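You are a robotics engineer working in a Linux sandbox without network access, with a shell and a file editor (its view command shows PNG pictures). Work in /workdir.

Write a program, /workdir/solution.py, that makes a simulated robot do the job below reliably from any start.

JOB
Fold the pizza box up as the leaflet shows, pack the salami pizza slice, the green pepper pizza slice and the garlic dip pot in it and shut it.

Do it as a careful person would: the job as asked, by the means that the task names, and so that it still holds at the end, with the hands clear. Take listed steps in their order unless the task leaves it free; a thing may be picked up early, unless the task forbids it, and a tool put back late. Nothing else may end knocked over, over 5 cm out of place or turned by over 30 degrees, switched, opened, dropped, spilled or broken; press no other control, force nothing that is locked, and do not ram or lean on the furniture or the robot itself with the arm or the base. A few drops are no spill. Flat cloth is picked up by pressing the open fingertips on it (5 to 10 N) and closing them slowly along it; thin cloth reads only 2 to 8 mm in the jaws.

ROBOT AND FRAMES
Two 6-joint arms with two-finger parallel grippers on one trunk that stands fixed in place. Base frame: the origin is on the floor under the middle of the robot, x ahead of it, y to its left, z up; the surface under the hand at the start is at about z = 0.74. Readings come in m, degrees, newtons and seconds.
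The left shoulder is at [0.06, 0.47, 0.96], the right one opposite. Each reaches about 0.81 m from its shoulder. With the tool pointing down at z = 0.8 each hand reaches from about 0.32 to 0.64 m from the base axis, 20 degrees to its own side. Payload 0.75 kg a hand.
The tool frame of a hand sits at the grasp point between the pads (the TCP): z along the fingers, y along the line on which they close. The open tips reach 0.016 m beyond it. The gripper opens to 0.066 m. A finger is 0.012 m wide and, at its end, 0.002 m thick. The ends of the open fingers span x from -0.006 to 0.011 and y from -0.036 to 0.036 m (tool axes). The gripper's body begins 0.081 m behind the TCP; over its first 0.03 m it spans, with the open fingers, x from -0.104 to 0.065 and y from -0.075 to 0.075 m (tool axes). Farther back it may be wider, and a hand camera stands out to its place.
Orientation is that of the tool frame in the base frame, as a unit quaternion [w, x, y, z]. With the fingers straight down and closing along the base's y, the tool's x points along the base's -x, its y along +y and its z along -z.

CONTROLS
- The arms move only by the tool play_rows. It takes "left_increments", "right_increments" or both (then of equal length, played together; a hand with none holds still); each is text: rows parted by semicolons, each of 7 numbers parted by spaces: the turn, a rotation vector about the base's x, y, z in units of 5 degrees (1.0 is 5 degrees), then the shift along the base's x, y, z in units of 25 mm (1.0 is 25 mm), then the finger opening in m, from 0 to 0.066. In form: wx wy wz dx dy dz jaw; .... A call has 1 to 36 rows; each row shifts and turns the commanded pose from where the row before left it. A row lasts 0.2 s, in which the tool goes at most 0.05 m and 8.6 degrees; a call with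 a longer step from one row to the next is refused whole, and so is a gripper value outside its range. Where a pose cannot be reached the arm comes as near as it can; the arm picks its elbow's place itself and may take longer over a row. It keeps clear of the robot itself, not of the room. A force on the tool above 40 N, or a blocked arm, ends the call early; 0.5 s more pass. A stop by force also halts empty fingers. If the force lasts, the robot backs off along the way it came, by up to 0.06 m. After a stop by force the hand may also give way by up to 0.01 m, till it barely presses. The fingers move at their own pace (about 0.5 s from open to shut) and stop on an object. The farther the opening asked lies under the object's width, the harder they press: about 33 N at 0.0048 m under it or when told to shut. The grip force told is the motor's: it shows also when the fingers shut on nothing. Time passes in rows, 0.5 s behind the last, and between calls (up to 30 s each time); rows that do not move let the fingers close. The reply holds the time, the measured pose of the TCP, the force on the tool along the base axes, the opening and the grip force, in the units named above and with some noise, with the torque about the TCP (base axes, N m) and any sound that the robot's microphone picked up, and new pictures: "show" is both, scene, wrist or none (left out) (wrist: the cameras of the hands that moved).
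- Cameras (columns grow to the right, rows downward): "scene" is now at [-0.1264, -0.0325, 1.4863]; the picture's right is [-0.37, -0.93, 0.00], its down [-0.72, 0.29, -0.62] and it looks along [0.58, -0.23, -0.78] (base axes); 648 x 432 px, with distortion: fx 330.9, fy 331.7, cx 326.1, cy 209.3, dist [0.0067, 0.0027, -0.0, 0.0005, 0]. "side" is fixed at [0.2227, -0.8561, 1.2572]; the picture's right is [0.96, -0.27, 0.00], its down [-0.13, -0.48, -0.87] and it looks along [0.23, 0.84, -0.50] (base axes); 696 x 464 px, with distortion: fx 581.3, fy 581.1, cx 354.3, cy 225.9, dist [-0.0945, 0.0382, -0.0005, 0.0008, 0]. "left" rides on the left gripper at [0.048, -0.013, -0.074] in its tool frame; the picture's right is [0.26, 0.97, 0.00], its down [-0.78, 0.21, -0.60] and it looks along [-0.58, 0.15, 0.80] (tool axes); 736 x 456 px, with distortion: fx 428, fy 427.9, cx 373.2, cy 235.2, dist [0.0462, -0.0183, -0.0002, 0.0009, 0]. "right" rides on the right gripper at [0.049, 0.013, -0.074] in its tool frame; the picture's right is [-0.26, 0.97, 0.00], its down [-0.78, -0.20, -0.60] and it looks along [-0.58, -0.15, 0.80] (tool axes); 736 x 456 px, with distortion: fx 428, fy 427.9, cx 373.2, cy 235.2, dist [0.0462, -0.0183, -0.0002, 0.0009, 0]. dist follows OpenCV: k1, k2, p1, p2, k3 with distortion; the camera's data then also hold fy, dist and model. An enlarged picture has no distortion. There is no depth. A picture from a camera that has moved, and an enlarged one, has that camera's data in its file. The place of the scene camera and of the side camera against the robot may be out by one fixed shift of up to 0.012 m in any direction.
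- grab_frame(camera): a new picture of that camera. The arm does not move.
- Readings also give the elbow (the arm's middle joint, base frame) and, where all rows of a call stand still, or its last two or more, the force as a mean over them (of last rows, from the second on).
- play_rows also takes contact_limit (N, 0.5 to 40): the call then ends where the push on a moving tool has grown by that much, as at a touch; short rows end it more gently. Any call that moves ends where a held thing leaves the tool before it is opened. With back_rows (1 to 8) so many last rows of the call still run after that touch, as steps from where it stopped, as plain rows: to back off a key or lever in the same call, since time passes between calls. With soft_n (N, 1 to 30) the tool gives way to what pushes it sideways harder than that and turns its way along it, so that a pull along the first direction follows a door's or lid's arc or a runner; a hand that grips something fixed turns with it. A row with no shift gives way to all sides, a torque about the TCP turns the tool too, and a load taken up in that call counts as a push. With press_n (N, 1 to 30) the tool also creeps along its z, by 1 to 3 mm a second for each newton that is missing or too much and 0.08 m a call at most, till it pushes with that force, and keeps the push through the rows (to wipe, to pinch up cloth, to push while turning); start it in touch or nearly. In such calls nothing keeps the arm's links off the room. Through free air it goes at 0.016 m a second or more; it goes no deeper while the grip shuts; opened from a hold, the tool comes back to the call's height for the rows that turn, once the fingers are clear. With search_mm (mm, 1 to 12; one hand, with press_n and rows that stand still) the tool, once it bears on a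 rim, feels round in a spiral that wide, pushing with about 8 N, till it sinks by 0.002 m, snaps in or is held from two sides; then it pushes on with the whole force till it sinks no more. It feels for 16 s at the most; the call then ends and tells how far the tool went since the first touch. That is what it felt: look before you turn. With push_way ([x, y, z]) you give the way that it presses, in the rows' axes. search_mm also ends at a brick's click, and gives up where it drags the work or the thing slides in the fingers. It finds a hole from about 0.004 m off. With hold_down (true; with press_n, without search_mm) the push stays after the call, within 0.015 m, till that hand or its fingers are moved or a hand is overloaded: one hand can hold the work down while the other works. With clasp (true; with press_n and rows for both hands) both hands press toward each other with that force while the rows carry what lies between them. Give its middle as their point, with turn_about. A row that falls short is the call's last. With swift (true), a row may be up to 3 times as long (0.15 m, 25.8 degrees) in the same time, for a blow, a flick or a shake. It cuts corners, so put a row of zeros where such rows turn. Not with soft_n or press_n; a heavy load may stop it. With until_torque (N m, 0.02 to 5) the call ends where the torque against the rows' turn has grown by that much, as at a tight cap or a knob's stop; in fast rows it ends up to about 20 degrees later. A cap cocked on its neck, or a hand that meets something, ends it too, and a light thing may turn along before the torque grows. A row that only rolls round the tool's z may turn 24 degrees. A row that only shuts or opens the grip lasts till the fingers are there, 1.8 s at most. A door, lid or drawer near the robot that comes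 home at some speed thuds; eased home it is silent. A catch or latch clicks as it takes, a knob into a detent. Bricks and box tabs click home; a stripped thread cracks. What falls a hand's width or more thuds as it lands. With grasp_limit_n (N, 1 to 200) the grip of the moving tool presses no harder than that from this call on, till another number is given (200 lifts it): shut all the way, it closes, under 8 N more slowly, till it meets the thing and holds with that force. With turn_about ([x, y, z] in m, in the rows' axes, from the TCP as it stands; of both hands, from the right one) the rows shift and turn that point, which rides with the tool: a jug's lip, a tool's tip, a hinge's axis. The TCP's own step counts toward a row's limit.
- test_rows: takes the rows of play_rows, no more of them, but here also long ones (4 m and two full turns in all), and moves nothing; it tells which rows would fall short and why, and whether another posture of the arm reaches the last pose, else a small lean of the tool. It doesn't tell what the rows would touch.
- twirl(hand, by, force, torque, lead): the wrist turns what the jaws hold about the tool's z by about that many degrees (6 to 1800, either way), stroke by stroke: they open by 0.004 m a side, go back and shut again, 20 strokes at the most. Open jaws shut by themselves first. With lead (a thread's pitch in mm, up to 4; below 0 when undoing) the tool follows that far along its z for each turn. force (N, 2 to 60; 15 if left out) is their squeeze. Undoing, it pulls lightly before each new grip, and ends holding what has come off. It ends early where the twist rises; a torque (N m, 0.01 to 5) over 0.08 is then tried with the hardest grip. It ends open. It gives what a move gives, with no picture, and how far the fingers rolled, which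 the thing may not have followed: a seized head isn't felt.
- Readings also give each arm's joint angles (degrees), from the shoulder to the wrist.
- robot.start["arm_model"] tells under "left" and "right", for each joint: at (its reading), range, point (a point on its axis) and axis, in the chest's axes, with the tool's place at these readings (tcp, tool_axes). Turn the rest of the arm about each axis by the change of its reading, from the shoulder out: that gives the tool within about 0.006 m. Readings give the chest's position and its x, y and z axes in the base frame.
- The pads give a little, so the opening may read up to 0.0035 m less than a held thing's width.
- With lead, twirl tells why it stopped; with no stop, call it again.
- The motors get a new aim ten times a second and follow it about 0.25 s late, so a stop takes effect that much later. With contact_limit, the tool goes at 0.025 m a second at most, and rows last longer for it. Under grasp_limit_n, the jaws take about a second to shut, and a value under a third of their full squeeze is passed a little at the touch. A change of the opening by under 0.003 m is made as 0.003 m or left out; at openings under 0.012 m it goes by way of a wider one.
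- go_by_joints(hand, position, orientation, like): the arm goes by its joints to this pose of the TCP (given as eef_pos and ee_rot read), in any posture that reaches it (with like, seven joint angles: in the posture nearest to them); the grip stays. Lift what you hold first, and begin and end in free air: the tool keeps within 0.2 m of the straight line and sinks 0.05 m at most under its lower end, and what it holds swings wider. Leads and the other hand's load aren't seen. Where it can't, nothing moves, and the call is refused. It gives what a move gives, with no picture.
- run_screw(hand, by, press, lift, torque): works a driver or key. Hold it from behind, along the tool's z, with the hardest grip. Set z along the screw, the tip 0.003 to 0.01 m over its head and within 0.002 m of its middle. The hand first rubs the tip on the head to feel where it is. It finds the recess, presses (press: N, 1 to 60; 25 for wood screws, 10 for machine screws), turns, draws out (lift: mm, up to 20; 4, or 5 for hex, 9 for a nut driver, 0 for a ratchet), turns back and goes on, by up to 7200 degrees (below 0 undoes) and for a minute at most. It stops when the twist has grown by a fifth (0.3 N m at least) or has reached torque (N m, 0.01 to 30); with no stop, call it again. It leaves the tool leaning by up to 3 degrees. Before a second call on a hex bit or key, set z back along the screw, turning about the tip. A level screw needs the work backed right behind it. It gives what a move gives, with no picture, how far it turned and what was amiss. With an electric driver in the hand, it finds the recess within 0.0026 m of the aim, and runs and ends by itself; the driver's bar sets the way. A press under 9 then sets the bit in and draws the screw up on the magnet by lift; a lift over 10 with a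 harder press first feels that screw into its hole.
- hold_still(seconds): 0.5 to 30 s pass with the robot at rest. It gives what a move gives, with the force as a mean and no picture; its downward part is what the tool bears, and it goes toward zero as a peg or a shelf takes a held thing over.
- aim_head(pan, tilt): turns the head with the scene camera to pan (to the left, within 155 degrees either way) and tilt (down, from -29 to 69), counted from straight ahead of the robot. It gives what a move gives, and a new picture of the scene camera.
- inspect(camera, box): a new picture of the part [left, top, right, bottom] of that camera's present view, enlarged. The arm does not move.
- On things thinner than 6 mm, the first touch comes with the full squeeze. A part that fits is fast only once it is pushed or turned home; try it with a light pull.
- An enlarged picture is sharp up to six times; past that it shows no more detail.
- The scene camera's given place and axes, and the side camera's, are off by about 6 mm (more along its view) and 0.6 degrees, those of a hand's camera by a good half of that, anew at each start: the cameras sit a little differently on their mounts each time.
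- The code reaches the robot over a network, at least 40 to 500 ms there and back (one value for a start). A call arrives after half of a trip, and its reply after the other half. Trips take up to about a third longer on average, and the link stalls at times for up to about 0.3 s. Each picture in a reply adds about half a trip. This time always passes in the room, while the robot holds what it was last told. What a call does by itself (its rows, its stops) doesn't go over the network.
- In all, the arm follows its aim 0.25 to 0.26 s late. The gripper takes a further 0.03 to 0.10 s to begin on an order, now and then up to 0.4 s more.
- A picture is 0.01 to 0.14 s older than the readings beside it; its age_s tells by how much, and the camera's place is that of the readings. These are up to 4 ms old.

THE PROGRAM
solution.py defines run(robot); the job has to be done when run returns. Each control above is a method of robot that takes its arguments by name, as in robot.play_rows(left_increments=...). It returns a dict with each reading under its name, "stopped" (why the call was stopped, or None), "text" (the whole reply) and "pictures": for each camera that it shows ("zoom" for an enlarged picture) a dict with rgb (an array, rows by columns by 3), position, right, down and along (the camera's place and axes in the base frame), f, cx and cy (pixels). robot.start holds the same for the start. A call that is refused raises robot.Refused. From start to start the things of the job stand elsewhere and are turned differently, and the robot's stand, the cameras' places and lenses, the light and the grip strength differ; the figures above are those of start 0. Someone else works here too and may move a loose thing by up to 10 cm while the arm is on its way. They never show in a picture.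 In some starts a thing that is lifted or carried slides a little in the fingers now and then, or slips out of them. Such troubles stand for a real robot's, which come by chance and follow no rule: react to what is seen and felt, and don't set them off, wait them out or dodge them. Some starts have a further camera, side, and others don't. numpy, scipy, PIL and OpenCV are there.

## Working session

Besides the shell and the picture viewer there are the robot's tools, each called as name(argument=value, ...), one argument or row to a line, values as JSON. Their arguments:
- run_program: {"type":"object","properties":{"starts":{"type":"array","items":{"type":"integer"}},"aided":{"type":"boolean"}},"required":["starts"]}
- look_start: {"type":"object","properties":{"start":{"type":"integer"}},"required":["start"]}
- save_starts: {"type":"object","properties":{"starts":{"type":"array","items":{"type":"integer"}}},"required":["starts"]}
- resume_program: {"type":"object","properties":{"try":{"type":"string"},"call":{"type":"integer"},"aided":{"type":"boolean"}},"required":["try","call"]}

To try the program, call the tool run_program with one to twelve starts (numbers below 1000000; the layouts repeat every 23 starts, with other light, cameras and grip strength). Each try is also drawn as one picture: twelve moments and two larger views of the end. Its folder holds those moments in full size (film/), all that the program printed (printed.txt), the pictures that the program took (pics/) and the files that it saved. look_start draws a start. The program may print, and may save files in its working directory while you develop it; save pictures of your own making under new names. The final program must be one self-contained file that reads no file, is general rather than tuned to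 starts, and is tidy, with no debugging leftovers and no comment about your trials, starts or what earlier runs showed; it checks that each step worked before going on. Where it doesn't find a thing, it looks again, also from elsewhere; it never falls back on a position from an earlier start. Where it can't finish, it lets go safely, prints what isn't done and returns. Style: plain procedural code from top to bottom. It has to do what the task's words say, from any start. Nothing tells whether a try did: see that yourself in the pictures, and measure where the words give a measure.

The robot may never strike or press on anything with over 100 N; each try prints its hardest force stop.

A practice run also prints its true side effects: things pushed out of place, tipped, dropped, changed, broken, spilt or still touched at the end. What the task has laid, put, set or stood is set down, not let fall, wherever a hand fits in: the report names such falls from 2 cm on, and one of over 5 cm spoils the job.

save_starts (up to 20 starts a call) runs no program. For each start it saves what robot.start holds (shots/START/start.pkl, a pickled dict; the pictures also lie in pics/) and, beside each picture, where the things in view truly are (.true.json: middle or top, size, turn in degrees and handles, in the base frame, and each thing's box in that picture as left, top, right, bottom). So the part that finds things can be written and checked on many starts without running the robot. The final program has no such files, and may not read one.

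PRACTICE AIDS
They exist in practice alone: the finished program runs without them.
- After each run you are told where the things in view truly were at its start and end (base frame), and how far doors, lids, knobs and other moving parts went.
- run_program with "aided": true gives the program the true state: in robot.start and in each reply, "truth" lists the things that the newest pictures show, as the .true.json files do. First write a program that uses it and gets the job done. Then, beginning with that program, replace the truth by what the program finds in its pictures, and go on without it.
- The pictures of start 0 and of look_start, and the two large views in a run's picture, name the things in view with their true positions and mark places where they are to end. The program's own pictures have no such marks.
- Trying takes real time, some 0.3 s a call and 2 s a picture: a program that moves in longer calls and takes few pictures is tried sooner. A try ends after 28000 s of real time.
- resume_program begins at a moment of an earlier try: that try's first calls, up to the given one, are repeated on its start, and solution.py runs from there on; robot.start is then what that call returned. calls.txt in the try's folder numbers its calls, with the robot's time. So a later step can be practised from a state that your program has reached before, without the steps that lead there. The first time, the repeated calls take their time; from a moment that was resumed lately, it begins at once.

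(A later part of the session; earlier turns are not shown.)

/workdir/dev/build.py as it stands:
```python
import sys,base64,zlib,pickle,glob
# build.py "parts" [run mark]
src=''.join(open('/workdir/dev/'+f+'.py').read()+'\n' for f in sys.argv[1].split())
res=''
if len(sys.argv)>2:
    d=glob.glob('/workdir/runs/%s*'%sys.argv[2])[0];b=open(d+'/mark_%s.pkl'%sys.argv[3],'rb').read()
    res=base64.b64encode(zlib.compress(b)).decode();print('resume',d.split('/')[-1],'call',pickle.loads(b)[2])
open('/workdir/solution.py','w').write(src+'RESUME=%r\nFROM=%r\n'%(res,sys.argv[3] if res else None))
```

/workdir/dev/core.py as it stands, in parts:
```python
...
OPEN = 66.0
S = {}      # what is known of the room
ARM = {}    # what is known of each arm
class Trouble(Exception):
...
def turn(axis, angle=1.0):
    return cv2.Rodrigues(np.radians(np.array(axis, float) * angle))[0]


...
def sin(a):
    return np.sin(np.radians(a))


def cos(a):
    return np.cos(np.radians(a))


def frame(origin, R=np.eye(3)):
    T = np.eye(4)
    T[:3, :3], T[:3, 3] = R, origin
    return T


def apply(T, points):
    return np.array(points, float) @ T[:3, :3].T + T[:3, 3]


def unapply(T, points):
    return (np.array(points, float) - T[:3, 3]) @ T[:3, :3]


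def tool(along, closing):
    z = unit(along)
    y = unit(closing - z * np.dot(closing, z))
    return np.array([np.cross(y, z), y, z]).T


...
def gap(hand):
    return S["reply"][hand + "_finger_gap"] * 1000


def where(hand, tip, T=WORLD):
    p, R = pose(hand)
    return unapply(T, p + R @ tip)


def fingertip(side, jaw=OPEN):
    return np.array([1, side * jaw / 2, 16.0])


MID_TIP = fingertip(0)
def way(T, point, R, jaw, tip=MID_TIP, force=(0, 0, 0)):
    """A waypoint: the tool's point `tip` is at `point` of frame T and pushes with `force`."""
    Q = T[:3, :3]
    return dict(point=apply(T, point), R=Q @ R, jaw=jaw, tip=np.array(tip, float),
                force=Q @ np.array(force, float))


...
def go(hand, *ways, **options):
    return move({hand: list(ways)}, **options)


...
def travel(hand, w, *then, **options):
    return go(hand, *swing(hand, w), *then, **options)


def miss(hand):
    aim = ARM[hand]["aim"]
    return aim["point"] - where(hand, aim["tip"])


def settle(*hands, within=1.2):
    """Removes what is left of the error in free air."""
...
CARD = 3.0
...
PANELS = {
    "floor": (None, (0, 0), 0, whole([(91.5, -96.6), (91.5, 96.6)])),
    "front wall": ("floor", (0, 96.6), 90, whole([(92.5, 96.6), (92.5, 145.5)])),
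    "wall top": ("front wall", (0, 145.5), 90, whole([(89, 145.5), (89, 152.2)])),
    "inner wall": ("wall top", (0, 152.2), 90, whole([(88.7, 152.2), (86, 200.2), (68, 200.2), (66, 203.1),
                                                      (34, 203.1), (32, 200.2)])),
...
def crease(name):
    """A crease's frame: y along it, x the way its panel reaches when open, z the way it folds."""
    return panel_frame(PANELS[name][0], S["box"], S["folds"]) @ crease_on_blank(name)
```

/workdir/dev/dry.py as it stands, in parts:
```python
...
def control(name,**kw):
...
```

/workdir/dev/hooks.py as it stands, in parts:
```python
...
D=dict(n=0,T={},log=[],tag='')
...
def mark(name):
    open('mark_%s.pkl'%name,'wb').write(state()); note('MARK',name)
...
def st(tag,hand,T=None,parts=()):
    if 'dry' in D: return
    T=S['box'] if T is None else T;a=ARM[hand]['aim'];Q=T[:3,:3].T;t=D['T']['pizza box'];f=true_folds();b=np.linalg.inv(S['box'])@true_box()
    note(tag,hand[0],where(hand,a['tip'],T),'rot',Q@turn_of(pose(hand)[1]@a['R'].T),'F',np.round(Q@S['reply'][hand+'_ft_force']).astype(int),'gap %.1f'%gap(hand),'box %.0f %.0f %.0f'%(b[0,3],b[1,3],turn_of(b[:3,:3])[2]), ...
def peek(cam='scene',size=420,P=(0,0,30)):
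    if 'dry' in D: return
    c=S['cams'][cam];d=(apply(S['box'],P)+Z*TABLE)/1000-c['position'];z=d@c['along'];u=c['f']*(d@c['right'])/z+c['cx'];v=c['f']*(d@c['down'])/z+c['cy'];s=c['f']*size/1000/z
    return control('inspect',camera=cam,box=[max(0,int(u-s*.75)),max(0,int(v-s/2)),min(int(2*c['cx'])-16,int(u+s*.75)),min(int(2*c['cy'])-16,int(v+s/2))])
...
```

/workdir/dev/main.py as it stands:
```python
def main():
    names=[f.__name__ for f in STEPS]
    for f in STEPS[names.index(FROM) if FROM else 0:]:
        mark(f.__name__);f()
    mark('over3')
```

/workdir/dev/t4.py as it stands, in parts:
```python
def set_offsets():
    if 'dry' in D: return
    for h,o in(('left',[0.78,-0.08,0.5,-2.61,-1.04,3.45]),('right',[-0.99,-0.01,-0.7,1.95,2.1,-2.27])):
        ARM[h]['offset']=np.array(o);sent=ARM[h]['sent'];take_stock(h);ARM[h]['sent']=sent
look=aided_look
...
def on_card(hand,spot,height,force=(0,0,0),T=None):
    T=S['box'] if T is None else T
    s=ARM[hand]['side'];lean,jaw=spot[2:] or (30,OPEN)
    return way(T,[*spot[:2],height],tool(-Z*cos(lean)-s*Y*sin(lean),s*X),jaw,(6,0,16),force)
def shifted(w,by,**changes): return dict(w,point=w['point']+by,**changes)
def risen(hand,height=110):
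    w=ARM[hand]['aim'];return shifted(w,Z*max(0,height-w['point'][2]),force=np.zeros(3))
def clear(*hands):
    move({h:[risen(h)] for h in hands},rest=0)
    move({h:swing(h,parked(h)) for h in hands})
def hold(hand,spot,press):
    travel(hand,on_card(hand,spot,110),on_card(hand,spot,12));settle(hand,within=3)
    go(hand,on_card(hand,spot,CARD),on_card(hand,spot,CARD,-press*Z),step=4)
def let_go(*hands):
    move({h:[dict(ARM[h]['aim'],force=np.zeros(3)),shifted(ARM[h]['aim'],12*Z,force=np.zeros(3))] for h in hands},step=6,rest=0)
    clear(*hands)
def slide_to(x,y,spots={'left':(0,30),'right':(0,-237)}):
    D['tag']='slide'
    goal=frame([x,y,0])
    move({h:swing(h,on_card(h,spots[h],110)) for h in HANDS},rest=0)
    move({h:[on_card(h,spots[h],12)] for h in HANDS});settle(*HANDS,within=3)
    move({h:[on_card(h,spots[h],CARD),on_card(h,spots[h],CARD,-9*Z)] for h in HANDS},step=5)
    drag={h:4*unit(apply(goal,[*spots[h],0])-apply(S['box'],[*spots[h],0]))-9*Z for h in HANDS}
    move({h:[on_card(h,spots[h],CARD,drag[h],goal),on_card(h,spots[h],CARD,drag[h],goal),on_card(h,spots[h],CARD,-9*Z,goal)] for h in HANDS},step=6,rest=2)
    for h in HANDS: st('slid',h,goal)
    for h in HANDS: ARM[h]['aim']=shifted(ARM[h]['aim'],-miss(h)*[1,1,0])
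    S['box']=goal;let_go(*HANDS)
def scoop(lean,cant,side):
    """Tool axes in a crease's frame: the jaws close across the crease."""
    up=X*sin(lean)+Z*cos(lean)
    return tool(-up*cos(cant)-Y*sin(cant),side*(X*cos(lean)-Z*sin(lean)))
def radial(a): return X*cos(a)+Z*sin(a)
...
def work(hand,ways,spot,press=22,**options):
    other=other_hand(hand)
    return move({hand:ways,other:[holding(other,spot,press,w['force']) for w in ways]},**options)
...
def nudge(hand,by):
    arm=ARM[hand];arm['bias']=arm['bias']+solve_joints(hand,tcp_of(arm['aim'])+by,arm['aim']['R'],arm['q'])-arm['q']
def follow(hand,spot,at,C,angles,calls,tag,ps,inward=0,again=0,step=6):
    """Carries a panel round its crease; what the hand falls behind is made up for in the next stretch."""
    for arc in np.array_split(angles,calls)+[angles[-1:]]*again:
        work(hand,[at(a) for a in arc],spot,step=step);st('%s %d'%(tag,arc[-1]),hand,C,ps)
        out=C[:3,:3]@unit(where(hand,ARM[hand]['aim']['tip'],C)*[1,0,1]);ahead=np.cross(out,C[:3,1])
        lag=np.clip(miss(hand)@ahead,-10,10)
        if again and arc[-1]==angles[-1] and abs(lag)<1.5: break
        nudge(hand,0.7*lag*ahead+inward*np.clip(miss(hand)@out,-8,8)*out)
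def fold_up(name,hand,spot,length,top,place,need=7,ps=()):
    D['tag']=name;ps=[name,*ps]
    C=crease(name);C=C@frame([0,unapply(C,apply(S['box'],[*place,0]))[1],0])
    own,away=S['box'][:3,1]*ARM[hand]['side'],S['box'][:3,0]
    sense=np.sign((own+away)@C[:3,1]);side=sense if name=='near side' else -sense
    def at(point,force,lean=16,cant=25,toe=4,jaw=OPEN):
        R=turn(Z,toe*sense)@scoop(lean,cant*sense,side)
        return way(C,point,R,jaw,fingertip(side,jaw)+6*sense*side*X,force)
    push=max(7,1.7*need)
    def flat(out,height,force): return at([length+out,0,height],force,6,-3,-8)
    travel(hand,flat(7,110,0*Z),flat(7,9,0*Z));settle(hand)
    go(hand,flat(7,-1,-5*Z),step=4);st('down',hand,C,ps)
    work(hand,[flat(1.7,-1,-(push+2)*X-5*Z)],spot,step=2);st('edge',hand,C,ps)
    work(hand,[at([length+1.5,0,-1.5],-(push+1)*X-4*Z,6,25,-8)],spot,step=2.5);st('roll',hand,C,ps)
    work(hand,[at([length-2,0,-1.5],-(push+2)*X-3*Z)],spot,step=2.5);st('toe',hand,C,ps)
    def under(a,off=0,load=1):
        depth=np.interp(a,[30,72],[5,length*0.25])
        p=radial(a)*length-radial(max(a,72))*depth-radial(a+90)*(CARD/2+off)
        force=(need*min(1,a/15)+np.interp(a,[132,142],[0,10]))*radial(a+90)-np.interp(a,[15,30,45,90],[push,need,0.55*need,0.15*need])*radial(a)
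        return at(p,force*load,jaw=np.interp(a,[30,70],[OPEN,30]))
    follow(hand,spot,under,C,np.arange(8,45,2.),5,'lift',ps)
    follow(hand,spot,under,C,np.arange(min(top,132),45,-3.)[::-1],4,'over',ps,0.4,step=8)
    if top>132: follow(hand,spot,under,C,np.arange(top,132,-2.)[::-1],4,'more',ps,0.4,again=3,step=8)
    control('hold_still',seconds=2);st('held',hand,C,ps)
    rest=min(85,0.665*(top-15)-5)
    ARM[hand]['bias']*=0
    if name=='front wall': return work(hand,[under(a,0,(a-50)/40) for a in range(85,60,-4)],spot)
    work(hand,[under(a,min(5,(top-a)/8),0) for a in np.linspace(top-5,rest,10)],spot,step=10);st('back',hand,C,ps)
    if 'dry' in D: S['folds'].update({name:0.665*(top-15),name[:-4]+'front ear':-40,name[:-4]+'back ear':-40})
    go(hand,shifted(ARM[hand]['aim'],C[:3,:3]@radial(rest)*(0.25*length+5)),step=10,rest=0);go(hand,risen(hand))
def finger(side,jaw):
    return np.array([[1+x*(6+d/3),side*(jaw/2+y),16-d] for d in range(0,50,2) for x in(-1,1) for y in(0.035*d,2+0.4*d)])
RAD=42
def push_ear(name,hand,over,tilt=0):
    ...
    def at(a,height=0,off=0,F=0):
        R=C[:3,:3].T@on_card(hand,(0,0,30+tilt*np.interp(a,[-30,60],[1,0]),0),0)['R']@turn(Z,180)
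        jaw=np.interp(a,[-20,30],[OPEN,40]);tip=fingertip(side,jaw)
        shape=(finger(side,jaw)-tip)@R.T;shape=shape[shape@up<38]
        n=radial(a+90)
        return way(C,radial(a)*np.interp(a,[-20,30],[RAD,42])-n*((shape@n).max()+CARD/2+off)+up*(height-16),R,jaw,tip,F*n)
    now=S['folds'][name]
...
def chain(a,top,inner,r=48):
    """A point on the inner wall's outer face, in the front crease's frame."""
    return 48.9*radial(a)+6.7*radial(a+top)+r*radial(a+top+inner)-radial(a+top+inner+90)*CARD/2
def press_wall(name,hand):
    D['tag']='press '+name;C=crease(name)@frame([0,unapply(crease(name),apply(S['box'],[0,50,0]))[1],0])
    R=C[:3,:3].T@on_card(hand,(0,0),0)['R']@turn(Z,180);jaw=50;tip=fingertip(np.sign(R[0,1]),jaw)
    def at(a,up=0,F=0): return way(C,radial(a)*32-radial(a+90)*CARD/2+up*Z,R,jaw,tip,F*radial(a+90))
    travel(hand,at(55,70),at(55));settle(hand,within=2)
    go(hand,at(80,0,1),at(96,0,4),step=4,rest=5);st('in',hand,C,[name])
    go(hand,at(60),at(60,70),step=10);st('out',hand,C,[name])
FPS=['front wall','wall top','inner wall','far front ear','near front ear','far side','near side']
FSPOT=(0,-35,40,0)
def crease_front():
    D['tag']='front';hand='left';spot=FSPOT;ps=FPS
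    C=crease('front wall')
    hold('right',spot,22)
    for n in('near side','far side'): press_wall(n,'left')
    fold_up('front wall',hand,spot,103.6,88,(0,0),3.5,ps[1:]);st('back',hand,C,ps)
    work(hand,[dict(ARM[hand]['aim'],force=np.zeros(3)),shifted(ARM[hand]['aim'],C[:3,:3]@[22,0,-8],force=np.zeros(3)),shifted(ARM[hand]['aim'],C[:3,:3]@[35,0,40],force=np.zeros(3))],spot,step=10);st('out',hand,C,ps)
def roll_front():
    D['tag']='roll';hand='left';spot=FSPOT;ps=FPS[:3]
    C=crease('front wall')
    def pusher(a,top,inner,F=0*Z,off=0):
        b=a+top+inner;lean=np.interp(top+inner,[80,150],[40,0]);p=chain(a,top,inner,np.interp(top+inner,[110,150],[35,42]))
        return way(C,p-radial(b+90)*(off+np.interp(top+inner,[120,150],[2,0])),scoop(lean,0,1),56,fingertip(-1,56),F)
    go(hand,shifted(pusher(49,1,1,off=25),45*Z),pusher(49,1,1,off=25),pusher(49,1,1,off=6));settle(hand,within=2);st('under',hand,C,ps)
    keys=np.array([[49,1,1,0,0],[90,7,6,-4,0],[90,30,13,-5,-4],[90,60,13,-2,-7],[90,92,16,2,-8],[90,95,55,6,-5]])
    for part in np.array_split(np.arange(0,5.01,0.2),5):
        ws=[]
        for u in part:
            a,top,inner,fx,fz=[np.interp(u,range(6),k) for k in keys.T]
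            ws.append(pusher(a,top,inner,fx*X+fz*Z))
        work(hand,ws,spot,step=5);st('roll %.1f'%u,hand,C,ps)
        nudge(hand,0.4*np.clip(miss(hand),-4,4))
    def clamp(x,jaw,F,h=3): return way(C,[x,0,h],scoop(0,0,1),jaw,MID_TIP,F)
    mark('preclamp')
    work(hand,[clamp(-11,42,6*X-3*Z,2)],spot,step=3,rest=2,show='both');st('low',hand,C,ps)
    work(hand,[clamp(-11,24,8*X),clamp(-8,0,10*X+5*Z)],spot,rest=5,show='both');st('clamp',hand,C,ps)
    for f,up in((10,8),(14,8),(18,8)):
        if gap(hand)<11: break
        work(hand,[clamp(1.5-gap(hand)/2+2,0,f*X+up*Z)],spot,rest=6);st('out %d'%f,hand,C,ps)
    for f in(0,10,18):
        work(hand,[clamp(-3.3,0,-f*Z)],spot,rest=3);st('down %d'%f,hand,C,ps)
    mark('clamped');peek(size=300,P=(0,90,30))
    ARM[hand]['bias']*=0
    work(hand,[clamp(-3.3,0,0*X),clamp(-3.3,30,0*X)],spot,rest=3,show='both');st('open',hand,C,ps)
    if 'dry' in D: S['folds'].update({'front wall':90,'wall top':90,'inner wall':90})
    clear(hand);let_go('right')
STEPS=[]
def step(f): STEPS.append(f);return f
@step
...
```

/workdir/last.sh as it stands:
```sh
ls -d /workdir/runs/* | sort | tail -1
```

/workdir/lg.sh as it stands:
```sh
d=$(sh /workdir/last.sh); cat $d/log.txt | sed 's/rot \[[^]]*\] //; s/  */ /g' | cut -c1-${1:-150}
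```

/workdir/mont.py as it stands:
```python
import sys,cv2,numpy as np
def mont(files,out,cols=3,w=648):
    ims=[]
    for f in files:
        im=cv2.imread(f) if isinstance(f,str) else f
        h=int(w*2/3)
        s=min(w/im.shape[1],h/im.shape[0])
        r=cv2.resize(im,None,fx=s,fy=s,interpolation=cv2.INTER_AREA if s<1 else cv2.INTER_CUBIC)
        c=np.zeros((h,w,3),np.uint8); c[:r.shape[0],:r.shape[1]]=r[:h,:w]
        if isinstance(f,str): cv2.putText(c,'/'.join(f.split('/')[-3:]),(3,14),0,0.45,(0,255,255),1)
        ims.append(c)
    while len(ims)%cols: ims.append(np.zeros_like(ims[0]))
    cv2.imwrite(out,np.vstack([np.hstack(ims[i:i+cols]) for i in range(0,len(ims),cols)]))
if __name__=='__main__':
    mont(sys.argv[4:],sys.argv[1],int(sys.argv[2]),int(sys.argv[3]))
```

resume_program(
  try="031_start15",
  call=191,
  aided=true,
)

```text
start 15: the program ran to its end; ended at 517 s after 16 calls; force stops 0; side effects: none; picture: runs/032_start15/film.png
truly, at the start (base frame, m): pizza box middle [0.431, 0.124, 0.741], turned 178.0 degrees; salami pizza slice middle [0.611, -0.359, 0.762], turned 92.0 degrees; pizza box inside top [0.431, 0.122, 0.743], turned 178.0 degrees; green pepper pizza slice middle [0.526, -0.368, 0.762], turned 101.0 degrees; garlic dip pot middle [0.439, -0.378, 0.763], turned -83.0 degrees; pizza board middle [0.526, -0.368, 0.746], turned -83.0 degrees; pizza box right back ear middle [0.311, 0.007, 0.741], turned to 0.0 degrees (shut 90.0, open 0.0); pizza box right side middle [0.315, 0.127, 0.741], turned to 0.0 degrees (shut 90.0, open 0.0); pizza box back wall middle [0.427, 0.003, 0.741], turned to -0.0 degrees (shut 90.0, open 0.0); pizza box lid flap middle [0.421, -0.225, 0.741], turned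 to 0.0 degrees (shut 90.0, open 0.0); pizza box right lid wing middle [0.318, -0.114, 0.741], turned to 0.0 degrees (shut 90.0, open 0.0); pizza box lid middle [0.424, -0.113, 0.741], turned to 0.0 degrees (shut 90.0, open 0.0); pizza box right front ear middle [0.319, 0.25, 0.741], turned to -0.0 degrees (shut 90.0, open 0.0); pizza box left back ear middle [0.543, 0.0, 0.741], turned to 0.0 degrees (shut 90.0, open 0.0); pizza box left side middle [0.547, 0.12, 0.741], turned to 0.0 degrees (shut 90.0, open 0.0); pizza box front wall middle [0.435, 0.245, 0.741], turned to -0.0 degrees (shut 90.0, open 0.0)
truly, at the end (base frame, m): pizza box middle [0.419, 0.128, 0.742], turned -179.0 degrees; salami pizza slice middle [0.611, -0.359, 0.762], turned 92.0 degrees; pizza box inside top [0.419, 0.126, 0.743], turned -179.0 degrees; green pepper pizza slice middle [0.526, -0.368, 0.762], turned 101.0 degrees; garlic dip pot middle [0.439, -0.378, 0.763], turned -83.0 degrees; pizza box wall top middle [0.418, 0.222, 0.79], turned to 91.7 degrees (shut 90.0, open 0.0); pizza box front wall middle [0.418, 0.225, 0.766], turned to 89.4 degrees (shut 90.0, open 0.0); pizza box inner wall middle [0.418, 0.218, 0.766], turned to 87.4 degrees (shut 90.0, open 0.0); pizza board middle [0.526, -0.368, 0.746], turned -83.0 degrees; pizza box lid flap middle [0.424, -0.221, 0.742], turned to 0.0 degrees (shut 90.0, open 0.0); pizza box right side middle [0.328, 0.127, 0.766], turned to 89.9 degrees (shut 90.0, open 0.0); pizza box right lid wing middle [0.316, -0.114, 0.742], turned to 0.0 degrees (shut 90.0, open 0.0); pizza box lid middle [0.422, -0.109, 0.741], turned to 0.1 degrees (shut 90.0, open 0.0); pizza box left side middle [0.511, 0.129, 0.766], turned to 90.0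 degrees (shut 90.0, open 0.0); pizza box left lid wing middle [0.529, -0.111, 0.742], turned to 0.0 degrees (shut 90.0, open 0.0)
truly, parts that move: pizza box right back ear turns from 90 (shut) to 0 (open) degrees: 0 at the start, -35 to 0 on the way, -35 at the end; pizza box right side turns from 90 (shut) to 0 (open) degrees: 0 at the start, 0 to 90 on the way, 89.9 at the end; pizza box back wall turns from 90 (shut) to 0 (open) degrees: -0 at the start, -0.1 to -0 on the way, -0.1 at the end; pizza box lid flap turns from 90 (shut) to 0 (open) degrees: 0 at the start, 0 to 0 on the way, 0 at the end; pizza box right lid wing turns from 90 (shut) to 0 (open) degrees: 0 at the start, 0 to 0 on the way, 0 at the end; pizza box lid turns from 90 (shut) to 0 (open) degrees: 0 at the start, 0 to 0.1 on the way, 0.1 at the end; pizza box right front ear turns from 90 (shut) to 0 (open) degrees: -0 at the start, -0 to -0 on the way, -0 at the end; pizza box left back ear turns from 90 (shut) to 0 (open) degrees: 0 at the start, -40.6 to 0 on the way, -40.6 at the end
```

```bash
cd /workdir; sh lg.sh 150 | tail -30; python3 mont.py m.png 2 736 runs/031*/p188_left.jpg runs/031*/p189_left.jpg
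```

```text
191 MARK over2
197 >> heard: click, click
197 ridge 5 l [-5.2 1.4 51.6] F [-1 -3 11] gap 66.0 box -0 0 -0 89.6 80.8 98.3
198 ridge 12 l [-5.6 1.6 51.1] F [ 0 -1 16] gap 66.0 box -0 0 -0 89.8 86.7 92.5
199 ridge 18 l [-5.5 1.5 50.6] F [-1 -2 22] gap 66.0 box -0 0 -0 89.4 90.7 88.4
200 ridge 24 l [-5.3 1.4 50.4] F [ 0 0 26] gap 66.0 box -0 0 -0 89.4 90.9 88.3
201 ridge 30 l [-5.4 1.4 50.3] F [-3 -5 34] gap 66.0 box -0 0 -0 89.5 91.6 87.5
202 held l [-5.3 1.3 50.3] F [-2 -5 34] gap 66.0 box -0 0 -0 89.4 91.7 87.5
203 off l [-6.2 0.3 77.8] F [-1 -2 -6] gap 66.0 box -0 0 -0 89.4 91.7 87.4
207 MARK over3
207 END {'front wall': 89.4, 'wall top': 91.7, 'inner wall': 87.4, 'far side': 90.0, 'near side': 89.9, 'far front ear': 89.5, 'near front ear': 89.6,
```

View /workdir/m.png

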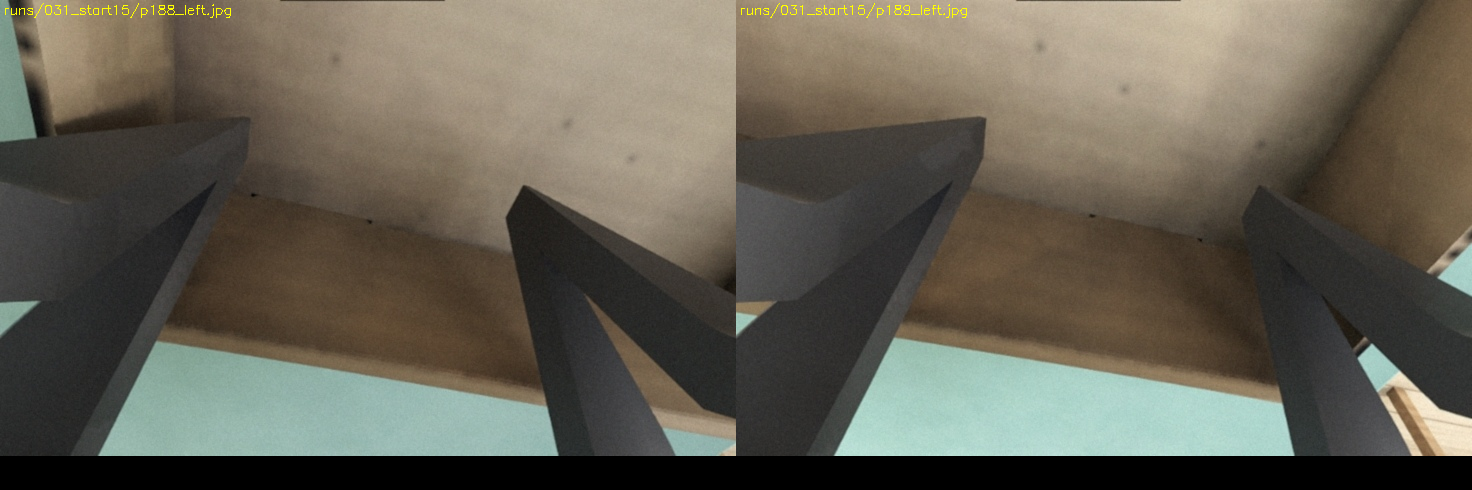

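```bash
cd /workdir/dev; python3 - <<'E'
s=open('t4.py').read()
head=s[:s.index("def fold_up(")]
head=head.replace("""def slide_to(x,y,spots={'left':(0,30),'right':(0,-237)}):""","""def carry(x,y,heading,Y0=40):
    D['tag']='carry';hand='left';goal=frame([x,y,0],turn(Z,heading))
    def at(T,h,jaw): return dict(on_card(hand,(91.5,Y0,15,jaw),h,T=T),tip=MID_TIP)
    B=S['box'];travel(hand,at(B,110,36),at(B,30,36));settle(hand,within=2)
    go(hand,at(B,30,0),rest=4,grasp_limit_n=10);st('grip',hand)
    go(hand,at(goal,30,0),step=6);settle(hand,within=1.5);st('there',hand,goal)
    go(hand,at(goal,30,30),rest=2,grasp_limit_n=200);S['box']=goal;clear(hand)
def slide_to(x,y,spots={'left':(0,30),'right':(0,-237)}):""")
new=head+'''def fold_up(name,hand,spot,length,top,place,need=7,ps=(),flip=-1):
    D['tag']=name;ps=[name,*ps]
    C=crease(name);C=C@frame([0,unapply(C,apply(S['box'],[*place,0]))[1],0])
    own,away=S['box'][:3,1]*ARM[hand]['side'],S['box'][:3,0]
    sense=np.sign((own+away)@C[:3,1]);side=flip*sense
    def at(point,force,lean=16,cant=25,toe=4,jaw=OPEN):
        R=turn(Z,toe*sense)@scoop(lean,cant*sense,side)
        return way(C,point,R,jaw,fingertip(side,jaw)+6*sense*side*X,force)
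    push=max(7,1.7*need)
    def flat(out,height,force): return at([length+out,0,height],force,6,-3,-8)
    travel(hand,flat(7,110,0*Z),flat(7,9,0*Z));settle(hand)
    go(hand,flat(7,-1,-5*Z),step=4)
    work(hand,[flat(1.7,-1,-(push+2)*X-5*Z)],spot,step=2);st('edge',hand,C,ps)
    work(hand,[at([length+1.5,0,-1.5],-(push+1)*X-4*Z,6,25,-8),at([length-2,0,-1.5],-(push+2)*X-3*Z)],spot,step=2.5);st('toe',hand,C,ps)
    def under(a,off=0,load=1):
        depth=np.interp(a,[30,72],[5,length*0.25])
        p=radial(a)*length-radial(max(a,72))*depth-radial(a+90)*(CARD/2+off)
        cam=np.interp(a,[132,142],[0,10*('side' in name)])
        force=(need*min(1,a/15)+cam)*radial(a+90)-np.interp(a,[15,30,45,90],[push,need,0.55*need,0.15*need])*radial(a)
        return at(p,force*load,jaw=np.interp(a,[30,70],[OPEN,30]))
    follow(hand,spot,under,C,np.arange(8,45,2.),5,'lift',ps)
    follow(hand,spot,under,C,np.arange(min(top,132),45,-3.)[::-1],4,'over',ps,0.4,step=8)
    if top>132: follow(hand,spot,under,C,np.arange(top,132,-2.)[::-1],3,'more',ps,0.4,again=3,step=8)
    st('held',hand,C,ps)
    rest=0.665*(top-15)-10
    ARM[hand]['bias']*=0
    work(hand,[under(a,min(5,(top-a)/8),0) for a in np.linspace(top-5,rest,10)],spot,step=10);st('back',hand,C,ps)
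    if 'dry' in D:
        S['folds'][name]=0.665*(top-15)-3
        if 'side' in name: S['folds'].update({name[:-4]+'front ear':-40,name[:-4]+'back ear':-40})
    go(hand,shifted(ARM[hand]['aim'],C[:3,:3]@(radial(min(85,rest))*(0.25*length+5)+4*X)),step=10,rest=0);go(hand,risen(hand))
'''+s[s.index("def finger("):s.index("FPS=[")].replace("RAD=42\n","").replace("np.interp(a,[-20,30],[RAD,42])","42")+'''FPS=['front wall','wall top','inner wall','far front ear','near front ear','far side','near side']
FSPOT=(0,-35,40,0)
def roll_front():
    D['tag']='roll';hand='left';spot=FSPOT;ps=FPS[:3]
    C=crease('front wall')
    def pusher(a,top,inner,F=0*Z,off=0):
        b=a+top+inner;lean=np.interp(top+inner,[80,150],[40,0]);p=chain(a,top,inner,np.interp(top+inner,[110,150],[35,42]))
        return way(C,p-radial(b+90)*(off+np.interp(top+inner,[120,150],[2,0])),scoop(lean,0,1),56,fingertip(-1,56),F)
    go(hand,shifted(pusher(49,1,1,off=25),45*Z),pusher(49,1,1,off=25),pusher(49,1,1,off=6));settle(hand,within=2);st('under',hand,C,ps)
    keys=np.array([[49,1,1,0,0],[90,7,6,-4,0],[90,30,13,-5,-4],[90,60,13,-2,-7],[90,92,16,2,-8],[90,95,55,6,-5]])
    for part in np.array_split(np.arange(0,5.01,0.2),5):
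        ws=[]
        for u in part:
            a,top,inner,fx,fz=[np.interp(u,range(6),k) for k in keys.T]
            ws.append(pusher(a,top,inner,fx*X+fz*Z))
        work(hand,ws,spot,step=5);st('roll %.1f'%u,hand,C,FPS)
        nudge(hand,0.4*np.clip(miss(hand),-4,4))
    def clamp(x,jaw,F,h=3): return way(C,[x,0,h],scoop(0,0,1),jaw,MID_TIP,F)
    mark('preclamp')
    work(hand,[clamp(-11,42,6*X-3*Z,2)],spot,step=3,rest=2);st('low',hand,C,ps)
    ARM[hand]['bias']*=0
    work(hand,[clamp(-11,24,8*X),clamp(-8,0,10*X+5*Z)],spot,rest=5);st('clamp',hand,C,ps)
    for f,up in((10,8),(14,8),(18,8)):
        if gap(hand)<11: break
        work(hand,[clamp(1.5-gap(hand)/2+2,0,f*X+up*Z)],spot,rest=6);st('out %d'%f,hand,C,ps)
    x=where(hand,fingertip(-1,gap(hand)),C)[0]
    def pad(h,F,jaw=24): return way(C,[x,0,h],scoop(0,0,1),jaw,fingertip(-1,jaw),F)
    ARM[hand]['aim']=pad(3,10*X+5*Z,gap(hand))
    work(hand,[pad(3,12*X),pad(16,12*X+8*Z)],spot,step=3);st('up',hand,C,ps)
    for h in(12,8,3):
        work(hand,[pad(h,10*X-9*Z)],spot,step=1,rest=3);st('drag',hand,C,ps)
    work(hand,[pad(3,5*X-4*Z)],spot,rest=10);st('wait',hand,C,ps)
    work(hand,[pad(3,0*X),shifted(pad(5,0*X),-6*C[:3,0])],spot,step=2,rest=3);st('free',hand,C,ps)
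    if 'dry' in D: S['folds'].update({'front wall':90,'wall top':90,'inner wall':90})
    go(hand,risen(hand))
    def at(h,f=0): return dict(on_card(hand,(0,90.5,0,OPEN),h,-f*Z),tip=np.array([1,0,16.]))
    travel(hand,at(110),at(60));settle(hand)
    for f in(5,22):
        go(hand,at(53,f),step=3,rest=5);st('ridge %d'%f,hand,C,ps)
    go(hand,at(53),at(80),step=8);st('off',hand,C,ps)
    clear(hand);let_go('right')
LPS=['back wall','lid','far wing','near wing','flap']
def shut_lid():
    D['tag']='lid';hand='right';ps=LPS;B=S['box']
    C=crease('back wall');C=C@frame([0,unapply(C,apply(B,[20,0,0]))[1],0])
    F=crease('front wall');side=LSIDE
    def rim(h,f=0): return way(B,[91.5,40,h],tool(-Z*cos(45)-Y*sin(45),Y*RSIDE),0,MID_TIP,-f*Z)
    travel('left',rim(120),rim(62));settle('left',within=2);go('left',rim(51),rim(51,12),step=3);st('rim','left',B,ps)
    def at(b,l,depth,F=0*Z,jaw=OPEN,up=0):
        p=49*radial(b)+183.2*radial(b+l)-radial(max(b+l,52))*depth-radial(b+l+90)*CARD/2+up*Z
        return way(C,p,scoop(40,0,side),jaw,fingertip(side,jaw),F)
    def flat(out,h,F): return way(C,[233+out,0,h],scoop(40,0,side),OPEN,fingertip(side),F)
    travel(hand,flat(12,110,0*Z),flat(12,9,0*Z));settle(hand)
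    go(hand,flat(12,0,-3*Z),flat(0,0,-7*X-2*Z),step=2.5,rest=2);st('edge',hand,C,ps)
    def arc(d):
        b=min(90,d-min(11,d/2));l=d-b
        return at(b,l,np.interp(d,[2,10,40,145,160],[0,5,18,18,75]),np.interp(d,[0,100,145,160],[1.5,1.8,1.8,3])*radial(d+90)-np.interp(d,[10,30,50],[6,3,0])*radial(d),np.interp(d,[145,155],[OPEN,0]))
    for ds in(np.arange(1,10.),np.arange(10,40,2.),np.arange(40,100,3.),np.arange(100,131,3.)):
        go(hand,*map(arc,ds),step=12);st('lid %d'%ds[-1],hand,C,ps)
    if 'dry' in D: S['folds'].update({'back wall':90,'lid':40})
    mark('half');peek()
    def tuck(y,z,f=0): return way(B,[0,y,z],tool(-Z*cos(45)-Y*sin(45),Y*RSIDE),0,MID_TIP,-f*Y)
    go('left',rim(51),rim(60),shifted(rim(70),70*B[:3,1]),tuck(135,64),step=10)
    for ds in(np.arange(132,146,2.),np.arange(146,161,1.),np.arange(161,169,1.)):
        go(hand,*map(arc,ds),step=8);st('lid %d'%ds[-1],hand,C,ps)
    if 'dry' in D: S['folds'].update({'back wall':90,'lid':77})
    go(hand,at(90,78,75,-7*Z,0),rest=3);st('landed',hand,C,ps);peek()
    settle('left')
    for y,f in((104,0),(96,3),(92,6),(88,7),(84,7)):
        go('left',tuck(y,63,f),step=2,rest=2);st('tuck %d'%y,'left',B,ps)
    go(hand,at(90,83,75,-9*Z,0),step=2,rest=3);st('in',hand,C,ps)
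    go('left',tuck(110,70),step=6)
    for f in(10,16):
        go(hand,at(90,90,75,-f*Z,0),step=2,rest=3);st('home %d'%f,hand,C,ps)
    if 'dry' in D: S['folds'].update({'back wall':90,'lid':90})
    def press(h,f): return way(B,[0,70,h],tool(-Z*cos(45)-Y*sin(45),Y*RSIDE),0,MID_TIP,-f*Z)
    go('left',press(75,0),press(53,0),press(53,15),step=4,rest=3);st('press','left',B,ps)
    let_go('right');let_go('left');look();st('end','left',B,ps);peek()
    control('hold_still',seconds=30);look();st('later','left',B,ps)
LSIDE=1;RSIDE=1
STEPS=[]
def step(f): STEPS.append(f);return f
@step
def begin():
    set_offsets()
    r=control('aim_head',pan=5,tilt=55)
    if 'dry' not in D: S['cams']['scene']={a:b for a,b in r['pictures']['scene'].items() if a!='rgb'}
    look()
@step
def near():
    slide_to(410,122);look()
    spot=(15,-2);hold('left',spot,22)
    fold_up('near side','right',spot,49.1,159,(0,-68),ps=['near front ear'],flip=1);clear('right');let_go('left');look()
@step
def far():
    spot=(0,-25,35,OPEN);hold('right',spot,22)
    fold_up('far side','left',spot,49.1,159,(0,42),ps=['far front ear']);look()
@step
def ears():
    let_go('right');carry(390,122,-12);look()
    hold('left',(0,15,15,OPEN),15)
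    for n in('far back ear','near back ear'): push_ear(n,'right',160)
    clear('right');let_go('left');look()
    hold('right',FSPOT,15)
    for n in('far front ear','near front ear'): push_ear(n,'left',160)
    look()
@step
def front():
    if min(S['folds'][n] for n in PANELS if 'ear' in n.split())<60: raise Trouble('ears')
    for n in('near side','far side'): press_wall(n,'left')
    fold_up('front wall','left',FSPOT,103.6,88,(0,0),3.5,FPS[1:])
@step
def roll():
    roll_front();look()
@step
def wings():
    if S['folds']['wall top']<85: raise Trouble('tabs')
    carry(402,148,0);look()
    spot=(0,-205,25,OPEN);hold('left',spot,22)
    fold_up('far wing','right',spot,41,160,(0,-285),8);clear('right');look()
    fold_up('near wing','right',spot,41,160,(0,-275),8,flip=1);clear('right');look()
    fold_up('flap','right',spot,39.5,142,(0,0),8);clear('right');let_go('left');look();peek(P=(0,-150,0),size=500)
@step
def close():
    if min(S['folds'][n] for n in LPS[2:])<70: raise Trouble('wings')
    carry(360,105,-6);look()
    shut_lid()
'''
open('t5.py','w').write(new)
E
sed -i "s/mark('over3')/mark('end')/" main.py; python3 build.py "core hooks t5 main"; python3 dry.py | head -70
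```

```text
far back ear push_ear 117 hh 8 
far back ear push_ear 117 hh 1 
far back ear push_ear 118 hh 0 
near back ear push_ear 115 hh 27  | r tab -7 [ 67  39  96  20  16 151]
near back ear push_ear 117 hh 53  | r tab -9 [ 59  37 102  37  16 128]
near back ear push_ear 117 hh 8 
near back ear push_ear 117 hh 1 
near back ear push_ear 118 hh 0 
roll work 59 hh 60  | l pan 11 inner wall [ 27  31 106  36  43 -12]
roll roll_front 166 hh 0 
roll roll_front 168 hh 1 
roll roll_front 168 hh 1 
roll roll_front 169 hh 0 
far wing fold_up 81 hh 8 
far wing fold_up 82 hh 10 
far wing work 59 hh 6 
far wing work 59 hh 7 
near wing fold_up 81 hh 2 
near wing fold_up 82 hh 1 
near wing work 59 hh 1 
near wing work 59 hh 1  | r jump 20 [  52   26  126   98    5 -142]
near wing work 59 hh 14 
near wing work 59 hh 11 
near wing work 59 hh 11 
near wing work 59 hh 9 
near wing work 59 hh 9 
near wing work 59 hh 9 
flap fold_up 81 hh 4 
flap fold_up 82 hh 7 
flap work 59 hh 9 
flap work 59 hh 6 
flap work 59 hh 14 
flap work 59 hh 13 
flap work 59 hh 12 
flap work 59 hh 9 
flap work 59 hh 5 
flap work 59 hh 0 
flap work 59 hh 1 
flap work 59 hh 2 
flap work 59 hh 1 
flap work 59 hh 1 
flap work 59 hh 0 
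lid shut_lid 188 hh 280  | r lim 0 [ 34  10 121  58  35 175]
lid shut_lid 188 hh 125  | r lim -49 [ 52  27  75  28  47 224]
lid shut_lid 188 hh 49  | r lim -59 [ 57  47  45  22  53 235]
lid shut_lid 192 hh 44  | l pan 0 flap [ 13  24 123  66  50 -45]
lid shut_lid 194 hh 62  | r lim -62 [ 58  58  31  20  56 238]
lid shut_lid 194 hh 67  | r lim -61 [ 55  48  67  34  34 218]
lid shut_lid 194 hh 123  | r lim -43 pan 8 lid [ 55  50  65  34  33 218]
lid shut_lid 196 hh 123  | r lim -42 [ 55  50  65  34  33 218]
lid shut_lid 200 hh 70  | r lim -42 [ 56  51  65  35  32 217]
lid shut_lid 203 hh 96  | r lim -41 [ 56  53  65  36  31 216]
lid shut_lid 203 hh 97  | r lim -40 [ 56  53  65  36  31 216]
lid let_go 29 hh 56  | r lim -42 fin 0 lid [ 56  51  65  35  32 217]
lid clear 23 hh 64  | r lim -47 [ 56  47  63  30  37 222]
lid clear 24 hh 83  | r lim -41 [  9 -17 130   0  67   0]
lid let_go 29 hh 552  | l fin 0 lid [ 24  26 120  72  45 -40]
```

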